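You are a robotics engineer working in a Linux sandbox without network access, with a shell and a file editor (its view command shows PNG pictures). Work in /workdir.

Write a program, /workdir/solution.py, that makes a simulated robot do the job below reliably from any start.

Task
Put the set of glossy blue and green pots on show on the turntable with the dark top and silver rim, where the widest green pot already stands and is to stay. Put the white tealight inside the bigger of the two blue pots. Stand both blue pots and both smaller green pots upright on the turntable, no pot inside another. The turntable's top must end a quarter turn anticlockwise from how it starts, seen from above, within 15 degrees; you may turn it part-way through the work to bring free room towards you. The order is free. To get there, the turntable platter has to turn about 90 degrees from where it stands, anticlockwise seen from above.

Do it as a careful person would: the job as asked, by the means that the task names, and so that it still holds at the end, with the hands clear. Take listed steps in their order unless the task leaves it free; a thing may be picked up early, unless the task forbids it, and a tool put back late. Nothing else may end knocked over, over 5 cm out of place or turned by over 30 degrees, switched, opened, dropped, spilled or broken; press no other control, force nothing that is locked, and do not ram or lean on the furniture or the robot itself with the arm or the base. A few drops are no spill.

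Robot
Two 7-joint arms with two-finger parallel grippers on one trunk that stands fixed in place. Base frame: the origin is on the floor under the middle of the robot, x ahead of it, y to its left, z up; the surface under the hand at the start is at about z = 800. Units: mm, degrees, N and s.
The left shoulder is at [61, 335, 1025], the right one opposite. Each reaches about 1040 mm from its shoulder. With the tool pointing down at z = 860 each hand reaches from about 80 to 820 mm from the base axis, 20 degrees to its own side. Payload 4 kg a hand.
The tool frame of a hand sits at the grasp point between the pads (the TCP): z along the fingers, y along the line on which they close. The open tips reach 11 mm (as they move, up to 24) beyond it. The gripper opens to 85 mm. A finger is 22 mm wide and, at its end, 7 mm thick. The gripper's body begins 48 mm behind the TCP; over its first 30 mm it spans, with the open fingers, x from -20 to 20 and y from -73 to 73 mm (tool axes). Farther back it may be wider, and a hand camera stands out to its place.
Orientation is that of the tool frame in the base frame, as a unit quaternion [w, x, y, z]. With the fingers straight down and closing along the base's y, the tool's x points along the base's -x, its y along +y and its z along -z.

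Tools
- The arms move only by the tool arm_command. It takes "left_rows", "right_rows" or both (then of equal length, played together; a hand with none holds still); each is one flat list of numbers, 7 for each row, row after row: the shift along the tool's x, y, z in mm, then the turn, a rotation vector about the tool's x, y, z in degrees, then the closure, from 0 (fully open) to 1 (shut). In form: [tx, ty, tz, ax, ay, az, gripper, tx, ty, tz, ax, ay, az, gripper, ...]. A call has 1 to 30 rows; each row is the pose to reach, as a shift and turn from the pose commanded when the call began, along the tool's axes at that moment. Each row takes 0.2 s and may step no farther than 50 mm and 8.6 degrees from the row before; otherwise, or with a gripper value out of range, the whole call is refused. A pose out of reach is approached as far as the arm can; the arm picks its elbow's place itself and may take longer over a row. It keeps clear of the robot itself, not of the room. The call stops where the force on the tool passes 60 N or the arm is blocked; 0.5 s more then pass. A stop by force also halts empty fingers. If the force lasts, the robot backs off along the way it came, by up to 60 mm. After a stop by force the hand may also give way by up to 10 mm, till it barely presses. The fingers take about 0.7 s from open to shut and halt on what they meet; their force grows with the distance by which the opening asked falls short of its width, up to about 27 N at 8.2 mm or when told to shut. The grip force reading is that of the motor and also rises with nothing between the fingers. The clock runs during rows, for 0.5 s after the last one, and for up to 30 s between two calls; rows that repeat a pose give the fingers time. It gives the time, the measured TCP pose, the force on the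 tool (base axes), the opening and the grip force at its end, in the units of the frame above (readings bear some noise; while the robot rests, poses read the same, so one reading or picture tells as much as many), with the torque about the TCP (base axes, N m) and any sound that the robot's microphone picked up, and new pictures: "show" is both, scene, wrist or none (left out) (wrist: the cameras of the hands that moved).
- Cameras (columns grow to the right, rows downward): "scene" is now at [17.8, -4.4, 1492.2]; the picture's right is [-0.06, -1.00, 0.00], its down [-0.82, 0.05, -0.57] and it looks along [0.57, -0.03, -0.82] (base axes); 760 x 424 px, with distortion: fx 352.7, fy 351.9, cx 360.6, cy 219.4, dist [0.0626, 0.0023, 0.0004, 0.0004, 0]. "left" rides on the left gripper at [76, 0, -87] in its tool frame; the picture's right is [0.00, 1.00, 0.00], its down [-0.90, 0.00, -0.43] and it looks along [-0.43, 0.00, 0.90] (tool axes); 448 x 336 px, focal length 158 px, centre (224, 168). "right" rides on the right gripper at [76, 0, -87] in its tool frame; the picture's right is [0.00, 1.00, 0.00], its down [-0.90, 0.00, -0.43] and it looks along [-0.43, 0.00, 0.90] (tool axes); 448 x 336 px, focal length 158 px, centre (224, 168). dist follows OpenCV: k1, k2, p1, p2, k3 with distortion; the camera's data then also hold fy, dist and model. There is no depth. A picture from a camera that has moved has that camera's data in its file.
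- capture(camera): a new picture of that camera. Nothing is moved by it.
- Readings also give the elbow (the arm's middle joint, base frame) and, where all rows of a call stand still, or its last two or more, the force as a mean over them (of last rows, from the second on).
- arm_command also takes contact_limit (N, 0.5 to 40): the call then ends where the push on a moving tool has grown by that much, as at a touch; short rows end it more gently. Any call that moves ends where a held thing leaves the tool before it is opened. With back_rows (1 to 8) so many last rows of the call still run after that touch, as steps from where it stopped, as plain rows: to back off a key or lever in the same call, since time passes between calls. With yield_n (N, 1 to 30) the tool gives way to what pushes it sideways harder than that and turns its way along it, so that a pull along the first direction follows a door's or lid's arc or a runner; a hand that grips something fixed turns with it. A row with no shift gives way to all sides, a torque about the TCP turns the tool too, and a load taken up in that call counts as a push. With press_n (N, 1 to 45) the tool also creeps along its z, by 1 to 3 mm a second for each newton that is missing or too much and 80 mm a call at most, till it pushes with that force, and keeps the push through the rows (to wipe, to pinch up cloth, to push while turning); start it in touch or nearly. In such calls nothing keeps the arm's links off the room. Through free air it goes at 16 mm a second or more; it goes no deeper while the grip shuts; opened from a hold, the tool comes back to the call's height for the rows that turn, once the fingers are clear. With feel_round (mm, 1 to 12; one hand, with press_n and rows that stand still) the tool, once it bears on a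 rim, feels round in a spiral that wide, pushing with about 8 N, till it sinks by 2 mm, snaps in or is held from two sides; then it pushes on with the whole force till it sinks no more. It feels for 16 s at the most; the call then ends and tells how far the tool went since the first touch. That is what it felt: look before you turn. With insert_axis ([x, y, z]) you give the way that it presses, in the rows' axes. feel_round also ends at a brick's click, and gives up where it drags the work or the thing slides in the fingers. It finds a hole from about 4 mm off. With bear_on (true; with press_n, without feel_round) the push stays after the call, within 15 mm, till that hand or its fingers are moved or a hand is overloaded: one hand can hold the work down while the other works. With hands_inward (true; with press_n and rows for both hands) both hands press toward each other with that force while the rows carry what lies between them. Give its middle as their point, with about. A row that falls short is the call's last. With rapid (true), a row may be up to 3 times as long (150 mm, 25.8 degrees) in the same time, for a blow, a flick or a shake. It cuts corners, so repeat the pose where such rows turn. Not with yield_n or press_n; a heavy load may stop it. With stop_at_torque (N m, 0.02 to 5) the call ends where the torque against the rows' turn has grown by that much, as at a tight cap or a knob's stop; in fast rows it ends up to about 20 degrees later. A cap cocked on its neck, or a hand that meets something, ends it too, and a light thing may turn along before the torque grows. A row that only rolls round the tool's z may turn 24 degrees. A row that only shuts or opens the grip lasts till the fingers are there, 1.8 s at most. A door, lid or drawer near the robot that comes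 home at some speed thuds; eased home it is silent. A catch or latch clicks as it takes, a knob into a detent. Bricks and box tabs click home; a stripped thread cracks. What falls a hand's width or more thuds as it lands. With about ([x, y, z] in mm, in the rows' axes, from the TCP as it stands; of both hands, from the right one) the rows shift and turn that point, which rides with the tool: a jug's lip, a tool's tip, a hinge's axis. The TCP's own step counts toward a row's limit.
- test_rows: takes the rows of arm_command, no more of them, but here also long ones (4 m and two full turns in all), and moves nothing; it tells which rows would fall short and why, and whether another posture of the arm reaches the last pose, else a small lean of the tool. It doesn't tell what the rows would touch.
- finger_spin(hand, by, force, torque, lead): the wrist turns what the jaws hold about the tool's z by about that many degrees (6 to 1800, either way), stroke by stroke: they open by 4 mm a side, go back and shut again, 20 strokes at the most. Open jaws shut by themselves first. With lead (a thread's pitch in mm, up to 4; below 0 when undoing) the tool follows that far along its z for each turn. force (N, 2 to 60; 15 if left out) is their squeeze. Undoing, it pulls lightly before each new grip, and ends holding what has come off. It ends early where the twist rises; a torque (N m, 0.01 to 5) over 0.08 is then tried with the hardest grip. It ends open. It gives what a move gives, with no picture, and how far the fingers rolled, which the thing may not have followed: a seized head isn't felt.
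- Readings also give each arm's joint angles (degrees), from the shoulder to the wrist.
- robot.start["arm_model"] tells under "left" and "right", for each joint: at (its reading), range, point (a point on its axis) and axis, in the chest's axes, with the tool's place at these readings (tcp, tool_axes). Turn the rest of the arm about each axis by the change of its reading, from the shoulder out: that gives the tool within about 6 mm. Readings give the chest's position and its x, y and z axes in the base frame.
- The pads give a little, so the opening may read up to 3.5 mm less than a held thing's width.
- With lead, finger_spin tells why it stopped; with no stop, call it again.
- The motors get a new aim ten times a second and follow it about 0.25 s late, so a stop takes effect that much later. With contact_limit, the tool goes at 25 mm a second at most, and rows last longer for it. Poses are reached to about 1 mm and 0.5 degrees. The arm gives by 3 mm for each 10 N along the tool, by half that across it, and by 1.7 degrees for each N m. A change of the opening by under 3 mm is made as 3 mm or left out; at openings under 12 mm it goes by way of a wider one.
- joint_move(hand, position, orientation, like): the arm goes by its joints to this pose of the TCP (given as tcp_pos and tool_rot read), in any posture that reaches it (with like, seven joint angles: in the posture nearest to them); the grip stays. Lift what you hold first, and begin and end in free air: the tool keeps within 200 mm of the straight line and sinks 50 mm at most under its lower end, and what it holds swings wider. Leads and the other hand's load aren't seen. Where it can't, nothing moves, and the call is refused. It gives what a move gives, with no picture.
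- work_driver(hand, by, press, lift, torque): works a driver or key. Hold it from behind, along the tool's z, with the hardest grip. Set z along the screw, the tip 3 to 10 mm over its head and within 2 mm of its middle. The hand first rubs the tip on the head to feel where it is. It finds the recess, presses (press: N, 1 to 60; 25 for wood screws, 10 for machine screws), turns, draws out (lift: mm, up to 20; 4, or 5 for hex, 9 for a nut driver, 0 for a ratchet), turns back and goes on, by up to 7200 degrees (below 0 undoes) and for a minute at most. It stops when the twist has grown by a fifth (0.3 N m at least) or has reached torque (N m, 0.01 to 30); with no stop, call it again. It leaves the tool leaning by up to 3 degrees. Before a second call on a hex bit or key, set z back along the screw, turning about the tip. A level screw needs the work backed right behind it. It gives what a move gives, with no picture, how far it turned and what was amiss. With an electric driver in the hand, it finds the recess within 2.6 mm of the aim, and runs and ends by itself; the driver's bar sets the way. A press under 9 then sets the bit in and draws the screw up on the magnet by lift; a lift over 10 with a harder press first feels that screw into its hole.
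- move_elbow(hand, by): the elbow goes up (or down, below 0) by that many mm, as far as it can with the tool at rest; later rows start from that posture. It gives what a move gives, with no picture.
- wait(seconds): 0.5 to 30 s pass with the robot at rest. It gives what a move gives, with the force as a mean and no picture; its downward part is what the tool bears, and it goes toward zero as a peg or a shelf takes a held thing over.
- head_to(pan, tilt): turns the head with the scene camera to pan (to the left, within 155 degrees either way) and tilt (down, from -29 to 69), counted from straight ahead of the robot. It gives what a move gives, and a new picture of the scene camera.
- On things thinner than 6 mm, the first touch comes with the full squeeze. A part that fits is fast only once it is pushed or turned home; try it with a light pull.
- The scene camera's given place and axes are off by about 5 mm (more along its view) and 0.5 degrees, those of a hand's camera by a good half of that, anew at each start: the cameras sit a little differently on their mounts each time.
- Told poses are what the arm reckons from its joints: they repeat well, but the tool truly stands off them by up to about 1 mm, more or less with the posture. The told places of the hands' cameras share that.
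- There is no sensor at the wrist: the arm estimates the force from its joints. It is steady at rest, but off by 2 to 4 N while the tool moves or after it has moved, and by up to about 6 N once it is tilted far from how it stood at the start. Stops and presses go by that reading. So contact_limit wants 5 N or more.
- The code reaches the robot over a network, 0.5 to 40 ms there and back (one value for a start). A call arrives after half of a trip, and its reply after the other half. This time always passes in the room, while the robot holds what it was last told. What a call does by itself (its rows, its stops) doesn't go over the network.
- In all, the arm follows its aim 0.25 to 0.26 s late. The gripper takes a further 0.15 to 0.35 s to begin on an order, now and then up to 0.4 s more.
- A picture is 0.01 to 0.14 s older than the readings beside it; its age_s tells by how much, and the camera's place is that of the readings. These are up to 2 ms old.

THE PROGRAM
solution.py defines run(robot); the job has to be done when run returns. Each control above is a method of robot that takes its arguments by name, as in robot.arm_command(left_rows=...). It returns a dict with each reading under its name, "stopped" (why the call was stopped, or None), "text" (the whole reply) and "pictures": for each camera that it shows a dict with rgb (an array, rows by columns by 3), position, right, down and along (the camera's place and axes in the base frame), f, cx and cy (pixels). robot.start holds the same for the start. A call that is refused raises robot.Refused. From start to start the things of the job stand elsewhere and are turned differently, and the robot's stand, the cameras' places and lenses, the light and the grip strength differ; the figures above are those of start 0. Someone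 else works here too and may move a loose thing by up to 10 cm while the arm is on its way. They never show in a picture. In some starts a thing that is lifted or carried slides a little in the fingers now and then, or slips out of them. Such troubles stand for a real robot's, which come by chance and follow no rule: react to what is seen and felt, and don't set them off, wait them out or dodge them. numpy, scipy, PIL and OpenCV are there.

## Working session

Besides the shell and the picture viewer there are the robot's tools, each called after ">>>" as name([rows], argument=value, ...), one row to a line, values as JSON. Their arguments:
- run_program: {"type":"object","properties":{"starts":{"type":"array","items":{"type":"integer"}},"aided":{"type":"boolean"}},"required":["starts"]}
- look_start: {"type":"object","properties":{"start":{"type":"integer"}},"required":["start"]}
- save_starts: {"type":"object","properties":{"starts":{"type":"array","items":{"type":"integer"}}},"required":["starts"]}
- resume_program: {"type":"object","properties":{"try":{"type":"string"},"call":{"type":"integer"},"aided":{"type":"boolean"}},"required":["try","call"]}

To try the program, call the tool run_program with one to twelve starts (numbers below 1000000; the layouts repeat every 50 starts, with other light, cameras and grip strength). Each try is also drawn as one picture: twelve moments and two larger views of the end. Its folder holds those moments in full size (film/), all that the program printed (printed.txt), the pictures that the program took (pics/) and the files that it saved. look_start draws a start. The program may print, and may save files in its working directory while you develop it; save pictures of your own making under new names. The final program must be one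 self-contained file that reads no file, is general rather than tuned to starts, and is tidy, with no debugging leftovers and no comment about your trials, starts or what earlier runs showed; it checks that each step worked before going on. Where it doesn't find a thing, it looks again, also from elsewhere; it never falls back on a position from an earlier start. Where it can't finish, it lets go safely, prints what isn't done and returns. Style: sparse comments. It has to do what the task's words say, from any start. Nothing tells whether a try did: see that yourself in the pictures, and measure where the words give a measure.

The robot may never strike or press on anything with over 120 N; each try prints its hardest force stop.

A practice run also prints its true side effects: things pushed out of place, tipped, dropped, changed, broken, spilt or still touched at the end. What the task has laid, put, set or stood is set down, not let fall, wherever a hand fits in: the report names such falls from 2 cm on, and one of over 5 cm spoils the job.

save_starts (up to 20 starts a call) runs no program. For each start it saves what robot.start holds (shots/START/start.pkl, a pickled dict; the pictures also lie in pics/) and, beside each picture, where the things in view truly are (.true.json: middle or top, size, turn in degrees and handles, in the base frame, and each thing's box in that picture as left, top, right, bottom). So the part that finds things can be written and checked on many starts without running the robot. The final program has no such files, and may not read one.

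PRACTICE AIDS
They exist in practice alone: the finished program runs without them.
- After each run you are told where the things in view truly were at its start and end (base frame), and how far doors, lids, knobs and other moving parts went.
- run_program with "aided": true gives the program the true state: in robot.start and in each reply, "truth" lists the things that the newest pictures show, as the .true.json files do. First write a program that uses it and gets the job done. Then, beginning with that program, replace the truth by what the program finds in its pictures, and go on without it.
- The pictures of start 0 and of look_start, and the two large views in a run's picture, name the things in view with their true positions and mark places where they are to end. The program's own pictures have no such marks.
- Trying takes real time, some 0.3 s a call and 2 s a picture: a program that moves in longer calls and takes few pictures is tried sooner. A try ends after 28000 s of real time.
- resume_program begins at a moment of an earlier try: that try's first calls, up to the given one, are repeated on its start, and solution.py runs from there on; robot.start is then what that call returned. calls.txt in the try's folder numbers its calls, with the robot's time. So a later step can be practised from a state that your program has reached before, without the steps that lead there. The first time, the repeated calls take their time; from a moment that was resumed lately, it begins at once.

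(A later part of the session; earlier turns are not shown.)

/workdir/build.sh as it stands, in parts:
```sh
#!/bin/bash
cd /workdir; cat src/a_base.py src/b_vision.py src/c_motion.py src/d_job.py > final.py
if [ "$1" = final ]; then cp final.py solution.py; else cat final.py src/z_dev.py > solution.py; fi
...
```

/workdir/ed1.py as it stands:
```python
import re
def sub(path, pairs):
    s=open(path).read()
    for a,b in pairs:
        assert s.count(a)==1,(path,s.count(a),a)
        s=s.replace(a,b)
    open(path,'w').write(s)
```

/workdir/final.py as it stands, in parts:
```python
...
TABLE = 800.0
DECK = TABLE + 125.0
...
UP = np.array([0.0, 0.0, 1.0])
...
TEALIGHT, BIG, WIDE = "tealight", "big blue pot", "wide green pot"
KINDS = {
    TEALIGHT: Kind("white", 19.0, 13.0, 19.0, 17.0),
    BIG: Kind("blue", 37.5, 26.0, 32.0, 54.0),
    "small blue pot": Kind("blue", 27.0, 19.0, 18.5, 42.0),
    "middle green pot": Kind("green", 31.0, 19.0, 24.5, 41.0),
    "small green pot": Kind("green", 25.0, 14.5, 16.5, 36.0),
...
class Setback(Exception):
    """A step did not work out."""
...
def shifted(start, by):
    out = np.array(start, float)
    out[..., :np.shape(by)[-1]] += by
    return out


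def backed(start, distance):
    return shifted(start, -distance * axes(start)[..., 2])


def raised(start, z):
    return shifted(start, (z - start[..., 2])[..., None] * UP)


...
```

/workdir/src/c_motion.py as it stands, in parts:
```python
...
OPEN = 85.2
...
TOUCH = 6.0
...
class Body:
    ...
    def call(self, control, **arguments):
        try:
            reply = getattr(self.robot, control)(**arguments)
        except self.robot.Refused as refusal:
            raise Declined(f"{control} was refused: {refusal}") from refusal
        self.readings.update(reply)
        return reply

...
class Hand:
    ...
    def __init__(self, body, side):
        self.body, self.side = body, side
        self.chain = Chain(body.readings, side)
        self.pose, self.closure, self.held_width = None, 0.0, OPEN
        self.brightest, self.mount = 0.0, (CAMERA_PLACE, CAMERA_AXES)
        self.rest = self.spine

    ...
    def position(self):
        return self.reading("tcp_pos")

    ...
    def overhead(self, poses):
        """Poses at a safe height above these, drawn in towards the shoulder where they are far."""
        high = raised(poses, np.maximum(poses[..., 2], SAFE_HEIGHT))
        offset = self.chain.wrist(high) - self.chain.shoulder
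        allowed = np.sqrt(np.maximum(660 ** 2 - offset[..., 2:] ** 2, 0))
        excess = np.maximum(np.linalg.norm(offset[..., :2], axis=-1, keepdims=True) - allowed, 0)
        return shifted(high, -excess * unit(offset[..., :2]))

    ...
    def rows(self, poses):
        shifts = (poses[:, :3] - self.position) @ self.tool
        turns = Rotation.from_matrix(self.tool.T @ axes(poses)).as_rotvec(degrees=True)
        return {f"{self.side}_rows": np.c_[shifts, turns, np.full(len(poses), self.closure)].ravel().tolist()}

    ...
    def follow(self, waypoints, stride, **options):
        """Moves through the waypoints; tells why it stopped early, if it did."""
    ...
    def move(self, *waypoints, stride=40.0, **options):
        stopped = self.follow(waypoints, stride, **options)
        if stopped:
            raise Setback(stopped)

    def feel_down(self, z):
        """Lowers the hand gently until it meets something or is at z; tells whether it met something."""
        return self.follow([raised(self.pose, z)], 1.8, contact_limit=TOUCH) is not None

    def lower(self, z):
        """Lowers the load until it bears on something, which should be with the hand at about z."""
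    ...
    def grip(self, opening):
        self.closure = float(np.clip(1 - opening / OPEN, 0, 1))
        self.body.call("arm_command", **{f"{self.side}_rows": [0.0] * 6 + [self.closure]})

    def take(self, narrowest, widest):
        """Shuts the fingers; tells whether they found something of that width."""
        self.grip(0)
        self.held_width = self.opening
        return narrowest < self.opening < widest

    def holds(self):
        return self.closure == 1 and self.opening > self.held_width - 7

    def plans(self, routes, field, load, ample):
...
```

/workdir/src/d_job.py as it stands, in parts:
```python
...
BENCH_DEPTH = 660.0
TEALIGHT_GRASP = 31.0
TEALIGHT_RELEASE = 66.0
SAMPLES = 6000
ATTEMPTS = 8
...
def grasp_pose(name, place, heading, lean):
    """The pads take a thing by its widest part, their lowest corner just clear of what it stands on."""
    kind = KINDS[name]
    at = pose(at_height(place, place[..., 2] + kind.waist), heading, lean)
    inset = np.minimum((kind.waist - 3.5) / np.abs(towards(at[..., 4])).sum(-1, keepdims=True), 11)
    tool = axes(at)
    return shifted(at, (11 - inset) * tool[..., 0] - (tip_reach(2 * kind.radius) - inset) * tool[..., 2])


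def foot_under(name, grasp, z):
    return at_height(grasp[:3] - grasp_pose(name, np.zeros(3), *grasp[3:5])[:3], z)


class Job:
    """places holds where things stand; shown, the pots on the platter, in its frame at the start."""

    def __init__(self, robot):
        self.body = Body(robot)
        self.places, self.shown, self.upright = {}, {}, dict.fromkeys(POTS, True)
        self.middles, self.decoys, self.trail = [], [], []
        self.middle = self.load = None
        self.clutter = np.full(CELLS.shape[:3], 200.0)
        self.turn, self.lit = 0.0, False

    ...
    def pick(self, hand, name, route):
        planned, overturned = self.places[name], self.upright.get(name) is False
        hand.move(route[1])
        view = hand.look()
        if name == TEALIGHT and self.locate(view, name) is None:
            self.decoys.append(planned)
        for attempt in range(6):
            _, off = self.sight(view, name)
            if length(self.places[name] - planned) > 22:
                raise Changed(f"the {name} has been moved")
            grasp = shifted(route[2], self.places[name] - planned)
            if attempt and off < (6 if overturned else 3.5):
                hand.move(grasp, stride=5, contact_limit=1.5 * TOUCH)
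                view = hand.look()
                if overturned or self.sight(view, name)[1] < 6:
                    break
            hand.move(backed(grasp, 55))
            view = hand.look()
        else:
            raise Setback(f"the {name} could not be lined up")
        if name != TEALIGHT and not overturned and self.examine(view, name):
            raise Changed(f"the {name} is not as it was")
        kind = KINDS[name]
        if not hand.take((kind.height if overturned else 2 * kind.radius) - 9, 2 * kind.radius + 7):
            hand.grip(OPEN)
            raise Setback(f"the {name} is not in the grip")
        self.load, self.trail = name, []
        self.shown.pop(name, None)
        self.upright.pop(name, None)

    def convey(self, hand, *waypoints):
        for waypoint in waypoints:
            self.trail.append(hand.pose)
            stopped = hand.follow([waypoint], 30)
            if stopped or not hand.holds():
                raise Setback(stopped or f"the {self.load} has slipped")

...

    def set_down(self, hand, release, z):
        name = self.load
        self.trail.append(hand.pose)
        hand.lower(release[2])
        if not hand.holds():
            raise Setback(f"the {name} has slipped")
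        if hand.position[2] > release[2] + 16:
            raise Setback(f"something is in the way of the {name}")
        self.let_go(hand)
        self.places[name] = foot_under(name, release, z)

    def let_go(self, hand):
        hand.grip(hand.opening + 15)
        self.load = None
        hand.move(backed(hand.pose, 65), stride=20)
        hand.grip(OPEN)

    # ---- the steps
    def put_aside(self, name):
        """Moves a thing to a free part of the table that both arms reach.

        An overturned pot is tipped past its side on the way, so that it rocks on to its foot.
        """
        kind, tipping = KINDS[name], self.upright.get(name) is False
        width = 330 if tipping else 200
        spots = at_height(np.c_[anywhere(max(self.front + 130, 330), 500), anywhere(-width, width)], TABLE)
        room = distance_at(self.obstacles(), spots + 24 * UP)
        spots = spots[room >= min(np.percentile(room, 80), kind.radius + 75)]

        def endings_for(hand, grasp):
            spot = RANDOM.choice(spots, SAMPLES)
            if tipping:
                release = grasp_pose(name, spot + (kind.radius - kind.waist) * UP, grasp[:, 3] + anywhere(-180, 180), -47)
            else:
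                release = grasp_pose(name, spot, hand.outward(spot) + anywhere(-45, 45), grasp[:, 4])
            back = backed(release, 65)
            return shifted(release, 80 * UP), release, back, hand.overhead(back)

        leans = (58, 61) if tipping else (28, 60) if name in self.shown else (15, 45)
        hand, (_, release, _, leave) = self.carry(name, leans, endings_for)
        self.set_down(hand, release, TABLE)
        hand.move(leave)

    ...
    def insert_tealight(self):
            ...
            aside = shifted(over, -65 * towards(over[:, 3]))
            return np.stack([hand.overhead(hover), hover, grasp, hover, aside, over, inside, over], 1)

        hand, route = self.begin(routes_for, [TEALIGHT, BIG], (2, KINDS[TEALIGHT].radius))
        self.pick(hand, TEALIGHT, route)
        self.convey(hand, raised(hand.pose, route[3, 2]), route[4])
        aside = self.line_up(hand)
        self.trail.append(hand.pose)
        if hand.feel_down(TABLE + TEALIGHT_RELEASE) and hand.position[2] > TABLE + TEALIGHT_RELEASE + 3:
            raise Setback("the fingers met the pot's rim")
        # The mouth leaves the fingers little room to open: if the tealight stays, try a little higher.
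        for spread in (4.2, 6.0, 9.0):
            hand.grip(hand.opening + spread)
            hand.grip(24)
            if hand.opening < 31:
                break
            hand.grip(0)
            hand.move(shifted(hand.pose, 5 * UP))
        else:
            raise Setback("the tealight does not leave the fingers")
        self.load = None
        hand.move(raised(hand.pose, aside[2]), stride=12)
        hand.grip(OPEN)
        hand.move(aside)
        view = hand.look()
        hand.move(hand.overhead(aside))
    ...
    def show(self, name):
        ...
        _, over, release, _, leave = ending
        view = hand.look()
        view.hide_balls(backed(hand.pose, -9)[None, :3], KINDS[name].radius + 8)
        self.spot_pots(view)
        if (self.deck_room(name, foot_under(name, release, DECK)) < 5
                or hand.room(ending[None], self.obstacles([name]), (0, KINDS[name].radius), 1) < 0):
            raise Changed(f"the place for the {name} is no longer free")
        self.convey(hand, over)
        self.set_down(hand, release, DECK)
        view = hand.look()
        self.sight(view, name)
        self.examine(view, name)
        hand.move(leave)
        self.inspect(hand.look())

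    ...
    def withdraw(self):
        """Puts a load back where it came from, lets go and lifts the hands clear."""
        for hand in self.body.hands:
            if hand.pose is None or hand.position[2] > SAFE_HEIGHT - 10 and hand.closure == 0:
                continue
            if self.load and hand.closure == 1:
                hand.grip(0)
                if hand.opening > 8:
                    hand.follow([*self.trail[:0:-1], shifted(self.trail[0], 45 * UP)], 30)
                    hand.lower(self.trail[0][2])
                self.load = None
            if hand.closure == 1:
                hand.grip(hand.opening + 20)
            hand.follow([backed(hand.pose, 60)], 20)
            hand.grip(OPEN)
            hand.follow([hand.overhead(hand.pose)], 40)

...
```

```bash
cd /workdir; cat > e.py <<'E'
from ed1 import sub
sub('src/c_motion.py',[
('self.pose, self.closure, self.held_width = None, 0.0, OPEN','self.pose, self.aim, self.least_width = None, OPEN, None'),
('np.full(len(poses), self.closure)','np.full(len(poses), 1 - self.aim / OPEN)'),
('''        self.closure = float(np.clip(1 - opening / OPEN, 0, 1))
        self.body.call("arm_command", **{f"{self.side}_rows": [0.0] * 6 + [self.closure]})

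    def take(self, narrowest, widest):
        """Shuts the fingers; tells whether they found something of that width."""
        self.grip(0)
        self.held_width = self.opening
        return narrowest < self.opening < widest

    def holds(self):
        return self.closure == 1 and self.opening > self.held_width - 7
''','''        self.aim, self.least_width = min(opening, OPEN), None
        self.body.call("arm_command", **{f"{self.side}_rows": [0.0] * 6 + [1 - self.aim / OPEN]})

    def take(self, narrowest, widest, aim=0.0):
        """Shuts the fingers as far as aim; tells whether they found something of such a width."""
        self.grip(aim)
        self.least_width = max(self.opening - 7, aim + 1.3, narrowest)
        return self.holds() and self.opening < widest

    def holds(self):
        return self.opening > self.least_width
'''),
])
sub('src/d_job.py',[
('TEALIGHT_GRASP = 31.0\n','TEALIGHT_GRASP = 31.0\nTEALIGHT_GRIP = 34.5  # A full grip would crush its thin cup.\n'),
('''        kind = KINDS[name]
        if not hand.take((kind.height if overturned else 2 * kind.radius) - 9, 2 * kind.radius + 7):
''','''        width, aim = 2 * KINDS[name].radius, TEALIGHT_GRIP if name == TEALIGHT else 0.0
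        if not hand.take((KINDS[name].height if overturned else width) - 9, width + 7, aim):
'''),
('''            hand.grip(24)
            if hand.opening < 31:
                break
            hand.grip(0)
            hand.move''','''            if not hand.take(0, OPEN, TEALIGHT_GRIP):
                break
            hand.move'''),
('''        self.load = None
        hand.move(raised(hand.pose, aside[2]), stride=12)
''','''        self.load = None
        hand.move(raised(hand.pose, aside[2]), stride=12)
'''),
('hand.closure == 0:','hand.aim == OPEN:'),
('''            if self.load and hand.closure == 1:
                hand.grip(0)
                if hand.opening > 8:
                    hand.follow([*self.trail[:0:-1], shifted(self.trail[0], 45 * UP)], 30)
                    hand.lower(self.trail[0][2])
                self.load = None
            if hand.closure == 1:
                hand.grip(hand.opening + 20)
''','''            if hand.least_width is not None:
                if self.load and hand.take(8, OPEN, hand.aim):
                    hand.follow([*self.trail[:0:-1], shifted(self.trail[0], 45 * UP)], 30)
                    hand.lower(self.trail[0][2])
                self.load = None
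                hand.grip(hand.opening + 20)
'''),
])
E
python3 e.py && ./build.sh; grep -n closure src/*.py; for r in 018_start21 018_start22; do ./dv.sh $r 170 | grep -B6 -A12 Looking | grep -v 'shot\|plans'; python3 tr.py $r; done; ./dv.sh 018_start18 150 | grep -A14 'route.*platter' | cut -c1-150
```

```text
1564 solution.py
   locate big blue pot ([258.6,-173.9,800],0.86,55,'err',[0.6,0.1],56,'up',0.17)
  #40 r t68 p[261.3,-174.8,828.3] w85.1 el1233 F[2.4,-0.8,2]  
   locate big blue pot ([258.1,-174.1,800],0.9,53,'err',[0.1,-0.1],56,'up',0.22)
  #42 r t70 p[261,-174.8,828.4] w71.1 el1232 F[2,-0.2,1.8]  
  #43 r t71 p[260.6,-175.5,908.1] w60.4 el1290 F[3.4,0.1,-2] STOP stopped in row 3 (right hand): the held thing left the tool; the commanded pose is now the measured one 
Looking again: stopped in row 3 (right hand): the held thing left the tool; the commanded pose is now the measured one.
  #44 r t72 p[260.4,-175.8,908.2] w0 el1290 F[4,-0.2,-1]  
  #45 r t73 p[260.4,-175.8,908.2] w20.1 el1290 F[3.8,-0.1,-1]  
  #46 r t74 p[296.6,-205.4,945.9] w20.1 el1301 F[1.8,1.5,-1.1]  
  #47 r t76 p[296.5,-205.4,945.6] w85.1 el1300 F[1.7,1.4,-0.8]  
  #48 r t77 p[296.7,-204.3,1085.7] w85.1 el1359 F[2,-0.6,-0.6]  
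  #49 joint r t81 p[329.7,-620.2,1164.9] w85.1 el1445 F[1.8,0.9,1.4]  
  #53 joint l t85 p[616,93.5,1084.5] w84.7 el1433 F[-1.9,-0.9,-0.2]  
   inspect [831.8,0.2] err [2,0.5] turn 0 {'wide gree': [2,-2]}
--
   locate small blue pot ([432.7,366.6,800],0.83,None,'err',[0.7,0.6],20,'up',0.1)
  #131 r t234 p[430.5,361.7,825.8] w85.1 el1265 F[4.4,-2.3,3.9]  
   locate small blue pot ([432.1,366.8,800],0.71,None,'err',[0.1,0.8],20,'up',0.11)
  #133 r t236 p[430.4,361.9,826.2] w51.7 el1265 F[4.5,-1.9,4]  
  #134 r t237 p[430.4,360.9,905.6] w11 el1303 F[2.3,-1.4,3] STOP stopped in row 3 (right hand): the held thing left the tool; the commanded pose is now the measured one 
Looking again: stopped in row 3 (right hand): the held thing left the tool; the commanded pose is now the measured one.
  #135 r t238 p[430.4,361,905.4] w0 el1303 F[2.3,-1.5,3]  
  #136 r t239 p[430.4,361,905.4] w20.1 el1303 F[2.4,-1.4,3.1]  
  #137 r t241 p[413.6,326.2,951.9] w20.1 el1344 F[3.8,-0.8,1.3]  
  #138 r t242 p[414.1,326.4,952.4] w85.1 el1344 F[3.5,-1.3,2.3]  
  #139 r t243 p[413.2,326.9,1084.6] w85.1 el1371 F[3.1,-2.9,2.8]  
  #140 joint r t248 p[330,-619.6,1165.2] w85.1 el1382 F[1.8,0.6,0.2]  
  #144 joint l t252 p[616.8,90.8,1084.5] w85.1 el1433 F[-4.7,-0.9,0.5]  
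   inspect [831,-1.8] err [-0.5,-0.2] turn 91.4 {'wide gree': [-0,-0],'big blue ': [0,-1],'middle gr': [3,-2]}
0 #3 tealigh [401, -219, 808, 0] 123.0 | 0 #3 large r [260, -174, 827, 0] 56.0 | 0 #3 green [266, 129, 821, 0] -19.0 | 0 #3 sblue [432, 366, 821, 0] 20.0 | 0 #3 slant-m [451, 107, 818, 0] 3.0 | 3 #7 wide ro [903, 33, 952, 0] -98.0 | 3 #7 turntab [830, 0, 851, 0] -90.0 | 7 #19 tealigh [200, -139, 887, 0] 89.0 | 8 #23 tealigh [261, -168, 874, 0] 24.0 | 9 #31 tealigh [257, -173, 813, 0] 19.0 | 13 #50 tealigh [272, -170, 813, 0] 34.0 | 13 #50 large r [272, -170, 827, 0] 46.0 | 21 #72 tealigh [770, -207, 997, 0] -51.0 | 21 #72 large r [770, -206, 1011, 0] -39.0 | 22 #79 tealigh [839, -85, 938, 0] -50.0 | 22 #79 large r [839, -85, 952, 0] -38.0 | 27 #93 green [622, -52, 1005, 3] -112.0 | 28 #100 green [756, -41, 946, 0] -111.0 | 30 #124 tealigh [915, 8, 938, 0] 39.0 | 30 #124 large r [915, 8, 952, 0] 51.0 | 30 #124 green [871, -75, 946, 0] -22.0 | 30 #124 wide ro [797, 73, 952, 0] -8.0 | 33 #132 pottery [679, 710, 883, 0] -90.0 | 34 #141 sblue [394, 436, 820, 178] 28.0 | 42 #174 sblue [396, -60, 821, 0] -32.0 | 46 #187 sblue [659, -133, 1007, 0] -118.0 | 47 #194 sblue [787, -76, 946, 0] -118.0 | 52 #208 slant-m [622, -49, 1005, 1] -77.0 | 53 #215 slant-m [744, -6, 943, 0] -77.0 | 
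  #61 r t106 p[441.6,49.7,825.6] w85.3 el1353 F[-0.9,0.4,-0.7]  
   locate middle green pot ([444.7,50.9,800],0.91,None,'err',[-0.3,-1.1],-101,'up',0.27)
  #63 r t108 p[441.5,49.4,826.1] w60.8 el1354 F[-0.9,0.7,-0.9]  
  #64 r t110 p[442.2,50.4,904.7] w60.8 el1384 F[-0.6,0.6,-0.9]  
  #65 r t110 p[451.9,42,911.2] w7.6 el1386 F[-2.6,1.1,-0.5] STOP stopped in row 1 (right hand): the held thing left the tool; the commanded pose is now the measured one 
Looking again: stopped in row 1 (right hand): the held thing left the tool; the commanded pose is now the measured one.
  #66 r t111 p[452.2,41.8,911] w0 el1386 F[-2.3,1.1,-0.5]  
  #67 r t112 p[452.2,41.8,911] w20 el1386 F[-2.3,1.1,-0.5]  
  #68 r t113 p[424,34.7,964.7] w20 el1410 F[-1.2,1.7,-1.1]  
  #69 r t115 p[423.8,34.8,964.5] w85.3 el1409 F[-1.2,1.7,-0.9]  
  #70 r t116 p[424.6,34.1,1085.5] w85.3 el1427 F[0,1.2,-1.7]  
  #71 joint r t122 p[329.5,-620,1164.5] w85.3 el1356 F[-0.8,1.1,0.2]  
  #75 joint r t126 p[610.1,-133,1084.4] w85.3 el1436 F[-0.9,1.4,0.4]  
   inspect [830,-52] err [0,-2.2] turn 0.1 {'wide gree': [0,-1],'big blue ': [-2,1]}
0 #3 tealigh [406, -473, 808, 0] -15.0 | 0 #3 large r [325, 30, 827, 0] -28.0 | 0 #3 green [445, 52, 821, 0] -101.0 | 0 #3 sblue [299, 232, 821, 0] 149.0 | 0 #3 slant-m [238, -226, 818, 0] -154.0 | 3 #7 wide ro [903, -17, 952, 0] -98.0 | 3 #7 turntab [830, -50, 851, 0] -90.0 | 7 #19 tealigh [326, -36, 886, 0] 77.0 | 8 #23 tealigh [330, 30, 875, 0] -11.0 | 9 #31 tealigh [325, 32, 813, 0] -5.0 | 13 #44 tealigh [745, -249, 997, 7] -104.0 | 13 #44 large r [744, -249, 1011, 7] -126.0 | 14 #52 tealigh [836, -141, 938, 0] -105.0 | 14 #52 large r [837, -142, 952, 0] -127.0 | 19 #72 green [469, 65, 821, 0] -83.0 | 27 #93 green [621, -102, 1008, 0] -132.0 | 28 #100 green [755, -94, 946, 0] -132.0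 | 30 #124 large r [922, -42, 952, 0] -36.0 | 30 #124 green [875, -124, 946, 0] -41.0 | 30 #124 wide ro [797, 22, 952, 0] -8.0 | 34 #136 sblue [681, -205, 1006, 0] 110.0 | 35 #143 tealigh [921, -45, 938, 0] -15.0 | 35 #143 sblue [789, -129, 946, 0] 110.0 | 40 #157 slant-m [620, -96, 1005, 3] 78.0 | 41 #164 slant-m [744, -58, 943, 0] 77.0 | 
   route left ['platter','wide green pot','big blue pot','middle green pot'] room [26.4] [[660,167,919,-35,90,90],[684,22,919,10,90,90]]
  #95 l t153 p[603.5,207.6,1125.4] w48.3 el1410 F[2,0,1.9]  
  #96 l t155 p[659.5,166.7,964.9] w48.3 el1273 F[1,-0.1,1.2]  
  #97 l t156 p[680.5,152.9,918.8] w48.3 el1231 F[1.4,1,2.1]  
  #98 l t158 p[708.9,132.2,919.4] w48.3 el1229 F[1.5,0.5,0.9]  
  #99 l t160 p[708.9,132.5,918] w11.5 el1229 F[1.4,-0.6,0.7]  
  #100 l t166 p[686.1,24.7,918.4] w11.5 el1210 F[5.3,1.6,-2.6]  
  #101 l t168 p[686,24.6,916.9] w47.9 el1208 F[0,-0.4,1.4]  
  #102 l t169 p[624.3,9.1,922] w47.9 el1215 F[0.9,-1.1,-0.5]  
  #103 l t172 p[680,153.2,918.4] w47.9 el1217 F[0.9,0.4,1.7]  
  #104 l t174 p[708.5,132.1,919] w47.9 el1222 F[-0.3,0.3,1.2]  
  #105 l t175 p[709,131.9,918.2] w11.5 el1222 F[1.1,0.1,1.5]  
  #106 l t181 p[686.9,26.1,918.3] w11.5 el1213 F[7.6,0.7,0.9]  
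  #107 l t182 p[686.9,26.2,918.5] w47.9 el1213 F[0.7,-1.3,0.3]  
  #108 l t183 p[621.6,7.8,919.7] w47.9 el1221 F[1.3,-0.5,0.1]  
```

```bash
cd /workdir; cat > e.py <<'E'
from ed1 import sub
sub('src/d_job.py',[
('''            if hand.least_width is not None:
                if self.load and hand.take(8, OPEN, hand.aim):
                    hand.follow([*self.trail[:0:-1], shifted(self.trail[0], 45 * UP)], 30)
                    hand.lower(self.trail[0][2])
                self.load = None
                hand.grip(hand.opening + 20)
            hand.follow([backed(hand.pose, 60)], 20)
            hand.grip(OPEN)
            hand.follow([hand.overhead(hand.pose)], 40)
''','''            if hand.least_width is not None and hand.take(8, OPEN, hand.aim):
                if self.trail:
                    hand.follow([*self.trail[:0:-1], shifted(self.trail[0], 45 * UP)], 30)
                    hand.lower(self.trail[0][2])
                hand.grip(hand.opening + 20)
            self.trail = []
            hand.follow([backed(hand.pose, 60)], 20)
            hand.grip(OPEN)
            hand.follow([hand.overhead(hand.pose)], 40)
'''),
('''        if hand.feel_down(TABLE + TEALIGHT_RELEASE) and hand.position[2] > TABLE + TEALIGHT_RELEASE + 3:
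            raise Setback("the fingers met the pot's rim")
''','''        hand.feel_down(TABLE + TEALIGHT_RELEASE)
        if hand.position[2] > TABLE + TEALIGHT_RELEASE + 3:
            raise Setback("the tealight could not be lowered into the pot")
'''),
('''        self.load = None
        hand.move(raised(hand.pose, aside[2]), stride=12)
''','''        self.trail = []
        hand.move(raised(hand.pose, aside[2]), stride=12)
'''),
('''        self.load = None
        hand.move(backed(hand.pose, 65), stride=20)
''','''        self.trail = []
        hand.move(backed(hand.pose, 65), stride=20)
'''),
('self.middle = self.load = None','self.middle = None'),
('        self.load, self.trail = name, []\n',''),
('''raise Setback(stopped or f"the {self.load} has slipped")''','''raise Setback(stopped or "the load has slipped")'''),
('''    def set_down(self, hand, release, z):
        name = self.load
''','''    def set_down(self, hand, name, release, z):
'''),
('''        self.let_go(hand)
        self.places[name] = foot_under(name, release, z)

    def let_go(self, hand):
        hand.grip(hand.opening + 15)
        self.trail = []
        hand.move(backed(hand.pose, 65), stride=20)
        hand.grip(OPEN)
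''','''        hand.grip(hand.opening + 15)
        self.places[name], self.trail = foot_under(name, release, z), []
        hand.move(backed(hand.pose, 65), stride=20)
        hand.grip(OPEN)
'''),
('self.set_down(hand, release, TABLE)','self.set_down(hand, name, release, TABLE)'),
('self.set_down(hand, release, DECK)','self.set_down(hand, name, release, DECK)'),
('''    """places holds where things stand; shown, the pots on the platter, in its frame at the start."""
''','''    """The work and what is known of it.

    places: where things stand. shown: the pots on the platter, in its frame at the start.
    upright: whether a pot stands upright, if known. decoys: where the tealight turned out not to be.
    trail: the poses that a load has come through.
    """
'''),
])
sub('src/c_motion.py',[
('''        """Lowers the hand gently until it meets something or is at z; tells whether it met something."""
        return self.follow([raised(self.pose, z)], 1.8, contact_limit=TOUCH) is not None
''','''        """Lowers the hand gently until it meets something or is at z."""
        self.follow([raised(self.pose, z)], 1.8, contact_limit=TOUCH)
'''),
])
E
python3 e.py && ./build.sh; grep -n 'self.load' src/*.py
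```

```text
1564 solution.py
```

>>> run_program(starts=[18,20,24,25,26,27], aided=true)

```text
start 18: the program ran to its end; ended at 302 s after 163 calls; force stops 0; side effects: none; picture: runs/020_start18/film.png
truly, at the start (base frame, mm): tealight middle [251.0, -427.0, 808.0], turned -133.0 degrees; large round pot middle [269.0, -235.0, 827.0], turned 76.0 degrees; top of the turntable top [830.0, 50.0, 925.0], turned -90.0 degrees; small round pot middle [292.0, 162.0, 821.0], turned 24.0 degrees; small round pot middle [234.0, 12.0, 821.0], turned 6.0 degrees; turntable platter middle [830.0, 50.0, 919.0], turned to -0.0 degrees (shut 0.0, open 90.0); slant-mouthed pot middle [268.0, -64.0, 818.0], turned -5.0 degrees; rolling pin middle [485.0, -290.0, 828.0], turned -90.0 degrees; wooden rib middle [530.0, 102.0, 803.0], turned -20.0 degrees; cut-out clay disc middle [580.0, -280.0, 809.0], turned -90.0 degrees; scrap dish middle [600.0, -280.0, 818.0], turned -90.0 degrees; cut-out clay disc middle [600.0, -260.0, 809.0], turned -90.0 degrees; drill direction selector middle [568.0, 454.0, 932.0], slid to 4.0 (shut -4.0, open 4.0); cut-out clay disc middle [600.0, -300.0, 809.0], turned -90.0 degrees; drill clutch ring middle [613.0, 458.0, 958.0], turned to 320.4 degrees (shut 0.0, open 320.0); cut-out clay disc middle [620.0, -280.0, 809.0], turned -90.0 degrees
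truly, at the end (base frame, mm): tealight middle [913.0, 60.0, 938.0], turned -70.0 degrees; large round pot middle [914.0, 60.0, 952.0], turned 101.0 degrees; top of the turntable top [830.0, 54.0, 925.0], turned 0.0 degrees; small round pot middle [871.0, -22.0, 946.0], turned 49.0 degrees; small round pot middle [785.0, -28.0, 946.0], turned -87.0 degrees; turntable platter middle [830.0, 54.0, 919.0], turned to 92.9 degrees (shut 0.0, open 90.0); slant-mouthed pot middle [741.0, 46.0, 943.0], turned -137.0 degrees; water spray bottle trigger middle [429.0, -901.0, 980.0], turned to -0.0 degrees (shut 0.0, open 20.0); drill direction selector middle [568.0, 454.0, 932.0], slid to 4.0 (shut -4.0, open 4.0); liner brush middle [333.0, -710.0, 805.0], turned -89.0 degrees; mop brush middle [300.0, -710.0, 805.0], turned -92.0 degrees; round brush middle [366.0, -710.0, 805.0], turned -86.0 degrees; stirring stick middle [250.0, -710.0, 802.0], turned -92.0 degrees; drill clutch ring middle [613.0, 458.0, 958.0], turned to 320.4 degrees (shut 0.0, open 320.0); bisque test tile middle [470.0, -570.0, 804.0], turned -90.0 degrees; bisque test tile middle [470.0, -670.0, 804.0], turned -90.0 degrees
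truly, parts that move: turntable platter turns from 0 (shut) to 90 (open) degrees: -0 at the start, -0.1 to 93.1 on the way, 92.9 at the end; drill direction selector slides from -4 (shut) to 4 (open) mm: 4 at the start, 4 to 4 on the way, 4 at the end; drill clutch ring turns from 0 (shut) to 320 (open) degrees: 320.4 at the start, 320.4 to 320.4 on the way, 320.4 at the end; wheel speed dial turns from 0 (shut) to 240 (open) degrees: 0 at the start, 0 to 0 on the way, 0 at the end; water spray bottle trigger turns from 0 (shut) to 20 (open) degrees: -0 at the start, -0 to -0 on the way, -0 at the end; drill chuck with its bit turns from 0 (shut) to 90 (open) degrees: 0 at the start, 0 to 0 on the way, 0 at the end; drill trigger slides from 0 (shut) to 8 (open) mm: -0 at the start, -0 to -0 on the way, -0 at the end
t302 Done; the platter has turned 92 degrees.

start 20: the program ran to its end; ended at 264 s after 146 calls; force stops 0; side effects: none; picture: runs/020_start20/film.png
truly, at the start (base frame, mm): tealight middle [275.0, -161.0, 808.0], turned -48.0 degrees; large round pot middle [312.0, -254.0, 827.0], turned -80.0 degrees; top of the turntable top [880.0, 50.0, 925.0], turned -90.0 degrees; small round pot middle [290.0, -70.0, 821.0], turned 117.0 degrees; small round pot middle [369.0, 181.0, 821.0], turned -41.0 degrees; turntable platter middle [880.0, 50.0, 919.0], turned to -0.0 degrees (shut 0.0, open 90.0); slant-mouthed pot middle [487.0, -83.0, 818.0], turned 159.0 degrees; wooden rib middle [580.0, 185.0, 803.0], turned -20.0 degrees; rolling pin middle [535.0, -290.0, 828.0], turned -90.0 degrees; cordless drill middle [608.0, 449.0, 893.0], turned 10.0 degrees; drill trigger middle [637.0, 454.0, 915.0], slid to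 -0.0 (shut 0.0, open 8.0); drill clutch ring middle [663.0, 458.0, 958.0], turned to 320.4 degrees (shut 0.0, open 320.0); cut-out clay disc middle [630.0, -280.0, 809.0], turned -90.0 degrees; scrap dish middle [650.0, -280.0, 818.0], turned -90.0 degrees; cut-out clay disc middle [650.0, -300.0, 809.0], turned -90.0 degrees; drill chuck with its bit middle [700.0, 465.0, 958.0], turned to 0.0 degrees (shut 0.0, open 90.0)
truly, at the end (base frame, mm): large round pot middle [963.0, 53.0, 952.0], turned -53.0 degrees; top of the turntable top [880.0, 50.0, 925.0], turned -3.0 degrees; small round pot middle [918.0, -30.0, 946.0], turned 62.0 degrees; small round pot middle [831.0, -20.0, 946.0], turned -118.0 degrees; turntable platter middle [880.0, 50.0, 919.0], turned to 87.3 degrees (shut 0.0, open 90.0); slant-mouthed pot middle [793.0, 52.0, 943.0], turned -146.0 degrees; water bowl middle [370.0, 730.0, 831.0], turned -90.0 degrees; wheel speed dial middle [520.0, 672.0, 854.0], turned to 0.0 degrees (shut 0.0, open 240.0); water spray bottle trigger middle [479.0, -901.0, 980.0], turned to -0.0 degrees (shut 0.0, open 20.0); stirring stick middle [300.0, -710.0, 802.0], turned -92.0 degrees; mop brush middle [350.0, -710.0, 805.0], turned -92.0 degrees; liner brush middle [383.0, -710.0, 805.0], turned -89.0 degrees; round brush middle [416.0, -710.0, 805.0], turned -86.0 degrees; bisque test tile middle [520.0, -570.0, 804.0], turned -90.0 degrees; bisque test tile middle [520.0, -670.0, 804.0], turned -90.0 degrees; drill clutch ring middle [663.0, 458.0, 958.0], turned to 320.4 degrees (shut 0.0, open 320.0)
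truly, parts that move: turntable platter turns from 0 (shut) to 90 (open) degrees: -0 at the start, -0.1 to 87.8 on the way, 87.3 at the end; drill trigger slides from 0 (shut) to 8 (open) mm: -0 at the start, -0 to -0 on the way, -0 at the end; drill clutch ring turns from 0 (shut) to 320 (open) degrees: 320.4 at the start, 320.4 to 320.4 on the way, 320.4 at the end; drill chuck with its bit turns from 0 (shut) to 90 (open) degrees: 0 at the start, 0 to 0 on the way, 0 at the end; wheel speed dial turns from 0 (shut) to 240 (open) degrees: 0 at the start, 0 to 0 on the way, 0 at the end; water spray bottle trigger turns from 0 (shut) to 20 (open) degrees: -0 at the start, -0 to -0 on the way, -0 at the end; drill direction selector slides from -4 (shut) to 4 (open) mm: 4 at the start, 4 to 4 on the way, 4 at the end
t264 Done; the platter has turned 88 degrees.

start 24: the program ran to its end; ended at 626 s after 335 calls; force stops 0; side effects: pot green medium broken; pot green medium was dropped, not set down; picture: runs/020_start24/film.png
truly, at the start (base frame, mm): tealight middle [309.0, -224.0, 808.0], turned -113.0 degrees; large round pot middle [307.0, -12.0, 827.0], turned 72.0 degrees; top of the turntable top [880.0, 0.0, 925.0], turned -90.0 degrees; small round pot middle [350.0, 354.0, 821.0], turned 21.0 degrees; small round pot middle [312.0, 500.0, 821.0], turned 103.0 degrees; turntable platter middle [880.0, 0.0, 919.0], turned to -0.0 degrees (shut 0.0, open 90.0); slant-mouthed pot middle [490.0, -132.0, 818.0], turned 144.0 degrees; rolling pin middle [535.0, -340.0, 828.0], turned -90.0 degrees; cut-out clay disc middle [630.0, -330.0, 809.0], turned -90.0 degrees; cut-out clay disc middle [650.0, -310.0, 809.0], turned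 -90.0 degrees; scrap dish middle [650.0, -330.0, 818.0], turned -90.0 degrees; cut-out clay disc middle [650.0, -350.0, 809.0], turned -90.0 degrees; cut-out clay disc middle [670.0, -330.0, 809.0], turned -90.0 degrees
truly, at the end (base frame, mm): tealight middle [965.0, 5.0, 938.0], turned -89.0 degrees; large round pot middle [965.0, 6.0, 952.0], turned 89.0 degrees; top of the turntable top [880.0, 0.0, 925.0], turned -1.0 degrees; small round pot middle [836.0, -77.0, 946.0], turned 63.0 degrees; turntable platter middle [880.0, 0.0, 919.0], turned to 89.1 degrees (shut 0.0, open 90.0); slant-mouthed pot middle [793.0, -1.0, 943.0], turned -162.0 degrees; water bowl middle [370.0, 680.0, 831.0], turned -90.0 degrees; wheel speed dial middle [520.0, 622.0, 854.0], turned to 0.0 degrees (shut 0.0, open 240.0); stirring stick middle [300.0, -760.0, 802.0], turned -92.0 degrees; liner brush middle [383.0, -760.0, 805.0], turned -89.0 degrees; mop brush middle [350.0, -760.0, 805.0], turned -92.0 degrees; round brush middle [416.0, -760.0, 805.0], turned -86.0 degrees; wheel direction switch middle [521.0, 788.0, 850.0], slid to -0.0 (shut 0.0, open 12.0); water spray bottle trigger middle [479.0, -951.0, 980.0], turned to -0.0 degrees (shut 0.0, open 20.0); bisque test tile middle [520.0, -620.0, 804.0], turned -90.0 degrees; sponge middle [320.0, 840.0, 816.0]
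truly, parts that move: turntable platter turns from 0 (shut) to 90 (open) degrees: -0 at the start, -0 to 89.1 on the way, 89.1 at the end; wheel speed dial turns from 0 (shut) to 240 (open) degrees: 0 at the start, 0 to 0 on the way, 0 at the end; wheel direction switch slides from 0 (shut) to 12 (open) mm: -0 at the start, -0 to -0 on the way, -0 at the end; wheel power switch slides from 0 (shut) to 12 (open) mm: -0 at the start, -0 to -0 on the way, -0 at the end; drill clutch ring turns from 0 (shut) to 320 (open) degrees: 320.4 at the start, 320.4 to 320.4 on the way, 320.4 at the end; drill direction selector slides from -4 (shut) to 4 (open) mm: 4 at the start, 4 to 4 on the way, 4 at the end; water spray bottle trigger turns from 0 (shut) to 20 (open) degrees: -0 at the start, -0 to -0 on the way, -0 at the end; drill chuck with its bit turns from 0 (shut) to 90 (open) degrees: 0 at the start, 0 to 0 on the way, 0 at the end
t99 Looking again: stopped in row 3 (right hand): the held thing left the tool; the commanded pose is now the measured one.
t148 Looking again: the middle green pot was not found.
t196 Looking again: the middle green pot was not found.
t244 Looking again: the middle green pot was not found.
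t291 Looking again: the middle green pot was not found.
t336 Looking again: the middle green pot was not found.
t377 Looking again: the middle green pot was not found.
t424 Looking again: the middle green pot was not found.
t626 Not done: stand the middle green pot on the turntable.

start 25: the program ran to its end; ended at 382 s after 224 calls; force stops 0; side effects: none; picture: runs/020_start25/film.png
truly, at the start (base frame, mm): tealight middle [365.0, -394.0, 808.0], turned 46.0 degrees; large round pot middle [389.0, -183.0, 827.0], turned 139.0 degrees; top of the turntable top [880.0, 0.0, 925.0], turned -90.0 degrees; small round pot middle [302.0, 214.0, 821.0], turned -42.0 degrees; small round pot middle [377.0, 319.0, 821.0], turned -11.0 degrees; turntable platter middle [880.0, 0.0, 919.0], turned to -0.0 degrees (shut 0.0, open 90.0); slant-mouthed pot middle [327.0, -68.0, 818.0], turned -114.0 degrees; wooden rib middle [487.0, 222.0, 803.0], turned -20.0 degrees; rolling pin middle [535.0, -340.0, 828.0], turned -90.0 degrees; cut-out clay disc middle [630.0, -330.0, 809.0], turned -90.0 degrees; cut-out clay disc middle [650.0, -310.0, 809.0], turned -90.0 degrees
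truly, at the end (base frame, mm): tealight middle [967.0, 1.0, 938.0], turned 23.0 degrees; large round pot middle [968.0, 2.0, 952.0], turned 165.0 degrees; top of the turntable top [880.0, 0.0, 925.0], turned -3.0 degrees; small round pot middle [915.0, -80.0, 946.0], turned -32.0 degrees; small round pot middle [831.0, -77.0, 946.0], turned 13.0 degrees; turntable platter middle [880.0, 0.0, 919.0], turned to 87.2 degrees (shut 0.0, open 90.0); slant-mouthed pot middle [792.0, -2.0, 943.0], turned 139.0 degrees; water bowl middle [370.0, 680.0, 831.0], turned -90.0 degrees; wheel speed dial middle [520.0, 622.0, 854.0], turned to 0.0 degrees (shut 0.0, open 240.0); stirring stick middle [300.0, -760.0, 802.0], turned -92.0 degrees; liner brush middle [383.0, -760.0, 805.0], turned -89.0 degrees; mop brush middle [350.0, -760.0, 805.0], turned -92.0 degrees; round brush middle [416.0, -760.0, 805.0], turned -86.0 degrees; wheel direction switch middle [521.0, 788.0, 850.0], slid to -0.0 (shut 0.0, open 12.0); water spray bottle trigger middle [479.0, -951.0, 980.0], turned to -0.0 degrees (shut 0.0, open 20.0); bisque test tile middle [520.0, -620.0, 804.0], turned -90.0 degrees
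truly, parts that move: turntable platter turns from 0 (shut) to 90 (open) degrees: -0 at the start, -0.4 to 87.8 on the way, 87.2 at the end; wheel speed dial turns from 0 (shut) to 240 (open) degrees: 0 at the start, 0 to 0 on the way, 0 at the end; wheel direction switch slides from 0 (shut) to 12 (open) mm: -0 at the start, -0 to -0 on the way, -0 at the end; wheel power switch slides from 0 (shut) to 12 (open) mm: -0 at the start, -0 to -0 on the way, -0 at the end; drill clutch ring turns from 0 (shut) to 320 (open) degrees: 320.4 at the start, 320.4 to 320.4 on the way, 320.4 at the end; water spray bottle trigger turns from 0 (shut) to 20 (open) degrees: -0 at the start, -0 to -0 on the way, -0 at the end; drill chuck with its bit turns from 0 (shut) to 90 (open) degrees: 0 at the start, 0 to 0 on the way, 0 at the end; drill direction selector slides from -4 (shut) to 4 (open) mm: 4 at the start, 4 to 4 on the way, 4 at the end
t100 Looking again: stopped in row 1 (right hand): the held thing left the tool; the commanded pose is now the measured one.
t136 Looking again: stopped in row 3 (right hand): the held thing left the tool; the commanded pose is now the measured one.
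t264 Looking again: stopped in row 3 (right hand): the held thing left the tool; the commanded pose is now the measured one.
t382 Done; the platter has turned 88 degrees.

start 26: the program ran to its end; ended at 302 s after 217 calls; force stops 0; side effects: pot green small is still touched; picture: runs/020_start26/film.png
truly, at the start (base frame, mm): tealight middle [210.0, -446.0, 808.0], turned -102.0 degrees; large round pot middle [221.0, -230.0, 827.0], turned -72.0 degrees; top of the turntable top [780.0, 0.0, 925.0], turned -90.0 degrees; small round pot middle [291.0, -15.0, 821.0], turned -85.0 degrees; small round pot middle [283.0, 134.0, 821.0], turned -9.0 degrees; turntable platter middle [780.0, 0.0, 919.0], turned to -0.0 degrees (shut 0.0, open 90.0); slant-mouthed pot middle [336.0, -246.0, 818.0], turned -179.0 degrees; wooden rib middle [480.0, 118.0, 803.0], turned -20.0 degrees; rolling pin middle [435.0, -340.0, 828.0], turned -90.0 degrees; drill direction selector middle [518.0, 405.0, 932.0], slid to 4.0 (shut -4.0, open 4.0); drill clutch ring middle [563.0, 409.0, 958.0], turned to 320.4 degrees (shut 0.0, open 320.0); drill trigger middle [537.0, 404.0, 915.0], slid to -0.0 (shut 0.0, open 8.0); cordless drill middle [508.0, 399.0, 893.0], turned 10.0 degrees; drill chuck with its bit middle [600.0, 415.0, 958.0], turned to 0.0 degrees (shut 0.0, open 90.0); cut-out clay disc middle [530.0, -330.0, 809.0], turned -90.0 degrees; scrap dish middle [550.0, -330.0, 818.0], turned -90.0 degrees
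truly, at the end (base frame, mm): large round pot middle [869.0, 4.0, 952.0], turned -99.0 degrees; top of the turntable top [780.0, 0.0, 925.0], turned 0.0 degrees; small round pot middle [824.0, -75.0, 946.0], turned -119.0 degrees; small round pot middle [740.0, -80.0, 946.0], turned -81.0 degrees; turntable platter middle [780.0, 0.0, 919.0], turned to 89.9 degrees (shut 0.0, open 90.0); slant-mouthed pot middle [437.0, -161.0, 943.0], turned -145.0 degrees; rolling pin middle [435.0, -340.0, 828.0], turned -90.0 degrees; cut-out clay disc middle [550.0, -310.0, 809.0], turned -90.0 degrees; cut-out clay disc middle [530.0, -330.0, 809.0], turned -90.0 degrees; scrap dish middle [550.0, -330.0, 818.0], turned -90.0 degrees; cut-out clay disc middle [570.0, -330.0, 809.0], turned -90.0 degrees; cut-out clay disc middle [550.0, -350.0, 809.0], turned -90.0 degrees; wooden rib middle [480.0, 118.0, 803.0], turned -20.0 degrees; bisque test tile middle [420.0, -620.0, 804.0], turned -90.0 degrees; water spray bottle trigger middle [380.0, -951.0, 980.0], turned to -0.0 degrees (shut 0.0, open 20.0); bisque test tile middle [420.0, -720.0, 804.0], turned -90.0 degrees
truly, parts that move: turntable platter turns from 0 (shut) to 90 (open) degrees: -0 at the start, -0 to 89.9 on the way, 89.9 at the end; drill direction selector slides from -4 (shut) to 4 (open) mm: 4 at the start, 4 to 4 on the way, 4 at the end; drill clutch ring turns from 0 (shut) to 320 (open) degrees: 320.4 at the start, 320.4 to 320.4 on the way, 320.4 at the end; drill trigger slides from 0 (shut) to 8 (open) mm: -0 at the start, -0 to -0 on the way, -0 at the end; drill chuck with its bit turns from 0 (shut) to 90 (open) degrees: 0 at the start, 0 to 0 on the way, 0 at the end; wheel speed dial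 turns from 0 (shut) to 240 (open) degrees: 0 at the start, 0 to 0 on the way, 0 at the end; water spray bottle trigger turns from 0 (shut) to 20 (open) degrees: -0 at the start, -0 to -0 on the way, -0 at the end; wheel direction switch slides from 0 (shut) to 12 (open) mm: -0 at the start, -0 to -0 on the way, -0 at the end
ng moved.
t284 Looking again: arm_command was refused: row 1 steps farther than a row can; nothing moved.
t285 Looking again: arm_command was refused: row 1 steps farther than a row can; nothing moved.
t286 Looking again: arm_command was refused: row 1 steps farther than a row can; nothing moved.
t287 Looking again: arm_command was refused: row 1 steps farther than a row can; nothing moved.
t287 Looking again: arm_command was refused: row 1 steps farther than a row can; nothing moved.
t288 Looking again: arm_command was refused: row 1 steps farther than a row can; nothing moved.
t289 Looking again: arm_command was refused: row 1 steps farther than a row can; nothing moved.
t290 Looking again: arm_command was refused: row 1 steps farther than a row can; nothing moved.
t290 Looking again: arm_command was refused: row 1 steps farther than a row can; nothing moved.
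t291 Looking again: arm_command was refused: row 1 steps farther than a row can; nothing moved.
t292 Looking again: arm_command was refused: row 1 steps farther than a row can; nothing moved.
t292 Looking again: arm_command was refused: row 1 steps farther than a row can; nothing moved.
t293 Looking again: arm_command was refused: row 1 steps farther than a row can; nothing moved.
t294 Looking again: arm_command was refused: row 1 steps farther than a row can; nothing moved.
t294 Looking again: arm_command was refused: row 1 steps farther than a row can; nothing moved.
t295 Looking again: arm_command was refused: row 1 steps farther than a row can; nothing moved.
t296 Looking again: arm_command was refused: row 1 steps farther than a row can; nothing moved.
t297 Looking again: arm_command was refused: row 1 steps farther than a row can; nothing moved.
t297 Looking again: arm_command was refused: row 1 steps farther than a row can; nothing moved.
t298 Looking again: arm_command was refused: row 1 steps farther than a row can; nothing moved.
t299 Looking again: arm_command was refused: row 1 steps farther than a row can; nothing moved.
t300 Looking again: arm_command was refused: row 1 steps farther than a row can; nothing moved.
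t300 Looking again: arm_command was refused: row 1 steps farther than a row can; nothing moved.
t301 Looking again: arm_command was refused: row 1 steps farther than a row can; nothing moved.
t302 Looking again: arm_command was refused: row 1 steps farther than a row can; nothing moved.
t302 Not done: look into the small green pot; stand the small green pot on the turntable.

start 27: the program ran to its end; ended at 289 s after 148 calls; force stops 0; side effects: none; picture: runs/020_start27/film.png
truly, at the start (base frame, mm): tealight middle [466.0, -235.0, 808.0], turned 75.0 degrees; large round pot middle [350.0, -262.0, 827.0], turned -112.0 degrees; top of the turntable top [880.0, 0.0, 925.0], turned -90.0 degrees; small round pot middle [316.0, 152.0, 821.0], turned -47.0 degrees; small round pot middle [298.0, 497.0, 821.0], turned 115.0 degrees; turntable platter middle [880.0, 0.0, 919.0], turned to -0.0 degrees (shut 0.0, open 90.0); slant-mouthed pot middle [494.0, 126.0, 818.0], turned 81.0 degrees; rolling pin middle [535.0, -340.0, 828.0], turned -90.0 degrees; cut-out clay disc middle [630.0, -330.0, 809.0], turned -90.0 degrees; cut-out clay disc middle [650.0, -310.0, 809.0], turned -90.0 degrees; scrap dish middle [650.0, -330.0, 818.0], turned -90.0 degrees; cut-out clay disc middle [650.0, -350.0, 809.0], turned -90.0 degrees; cut-out clay disc middle [670.0, -330.0, 809.0], turned -90.0 degrees
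truly, at the end (base frame, mm): large round pot middle [965.0, 8.0, 952.0], turned -87.0 degrees; top of the turntable top [880.0, 0.0, 925.0], turned 1.0 degrees; small round pot middle [922.0, -74.0, 946.0], turned -45.0 degrees; small round pot middle [839.0, -76.0, 946.0], turned -20.0 degrees; turntable platter middle [880.0, 0.0, 919.0], turned to 90.6 degrees (shut 0.0, open 90.0); slant-mouthed pot middle [794.0, -4.0, 943.0], turned 82.0 degrees; water bowl middle [370.0, 680.0, 831.0], turned -90.0 degrees; wheel speed dial middle [520.0, 622.0, 854.0], turned to 0.0 degrees (shut 0.0, open 240.0); stirring stick middle [300.0, -760.0, 802.0], turned -92.0 degrees; liner brush middle [383.0, -760.0, 805.0], turned -89.0 degrees; mop brush middle [350.0, -760.0, 805.0], turned -92.0 degrees; round brush middle [416.0, -760.0, 805.0], turned -86.0 degrees; wheel direction switch middle [521.0, 788.0, 850.0], slid to -0.0 (shut 0.0, open 12.0); bisque test tile middle [520.0, -620.0, 804.0], turned -90.0 degrees; water spray bottle trigger middle [479.0, -951.0, 980.0], turned to -0.0 degrees (shut 0.0, open 20.0); sponge middle [320.0, 840.0, 816.0]
truly, parts that move: turntable platter turns from 0 (shut) to 90 (open) degrees: -0 at the start, -0.3 to 90.6 on the way, 90.6 at the end; wheel speed dial turns from 0 (shut) to 240 (open) degrees: 0 at the start, 0 to 0 on the way, 0 at the end; wheel direction switch slides from 0 (shut) to 12 (open) mm: -0 at the start, -0 to -0 on the way, -0 at the end; wheel power switch slides from 0 (shut) to 12 (open) mm: -0 at the start, -0 to -0 on the way, -0 at the end; water spray bottle trigger turns from 0 (shut) to 20 (open) degrees: -0 at the start, -0 to -0 on the way, -0 at the end; drill clutch ring turns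 from 0 (shut) to 320 (open) degrees: 320.4 at the start, 320.4 to 320.4 on the way, 320.4 at the end; drill chuck with its bit turns from 0 (shut) to 90 (open) degrees: 0 at the start, 0 to 0 on the way, 0 at the end; drill direction selector slides from -4 (shut) to 4 (open) mm: 4 at the start, 4 to 4 on the way, 4 at the end
t288 Done; the platter has turned 93 degrees.
```

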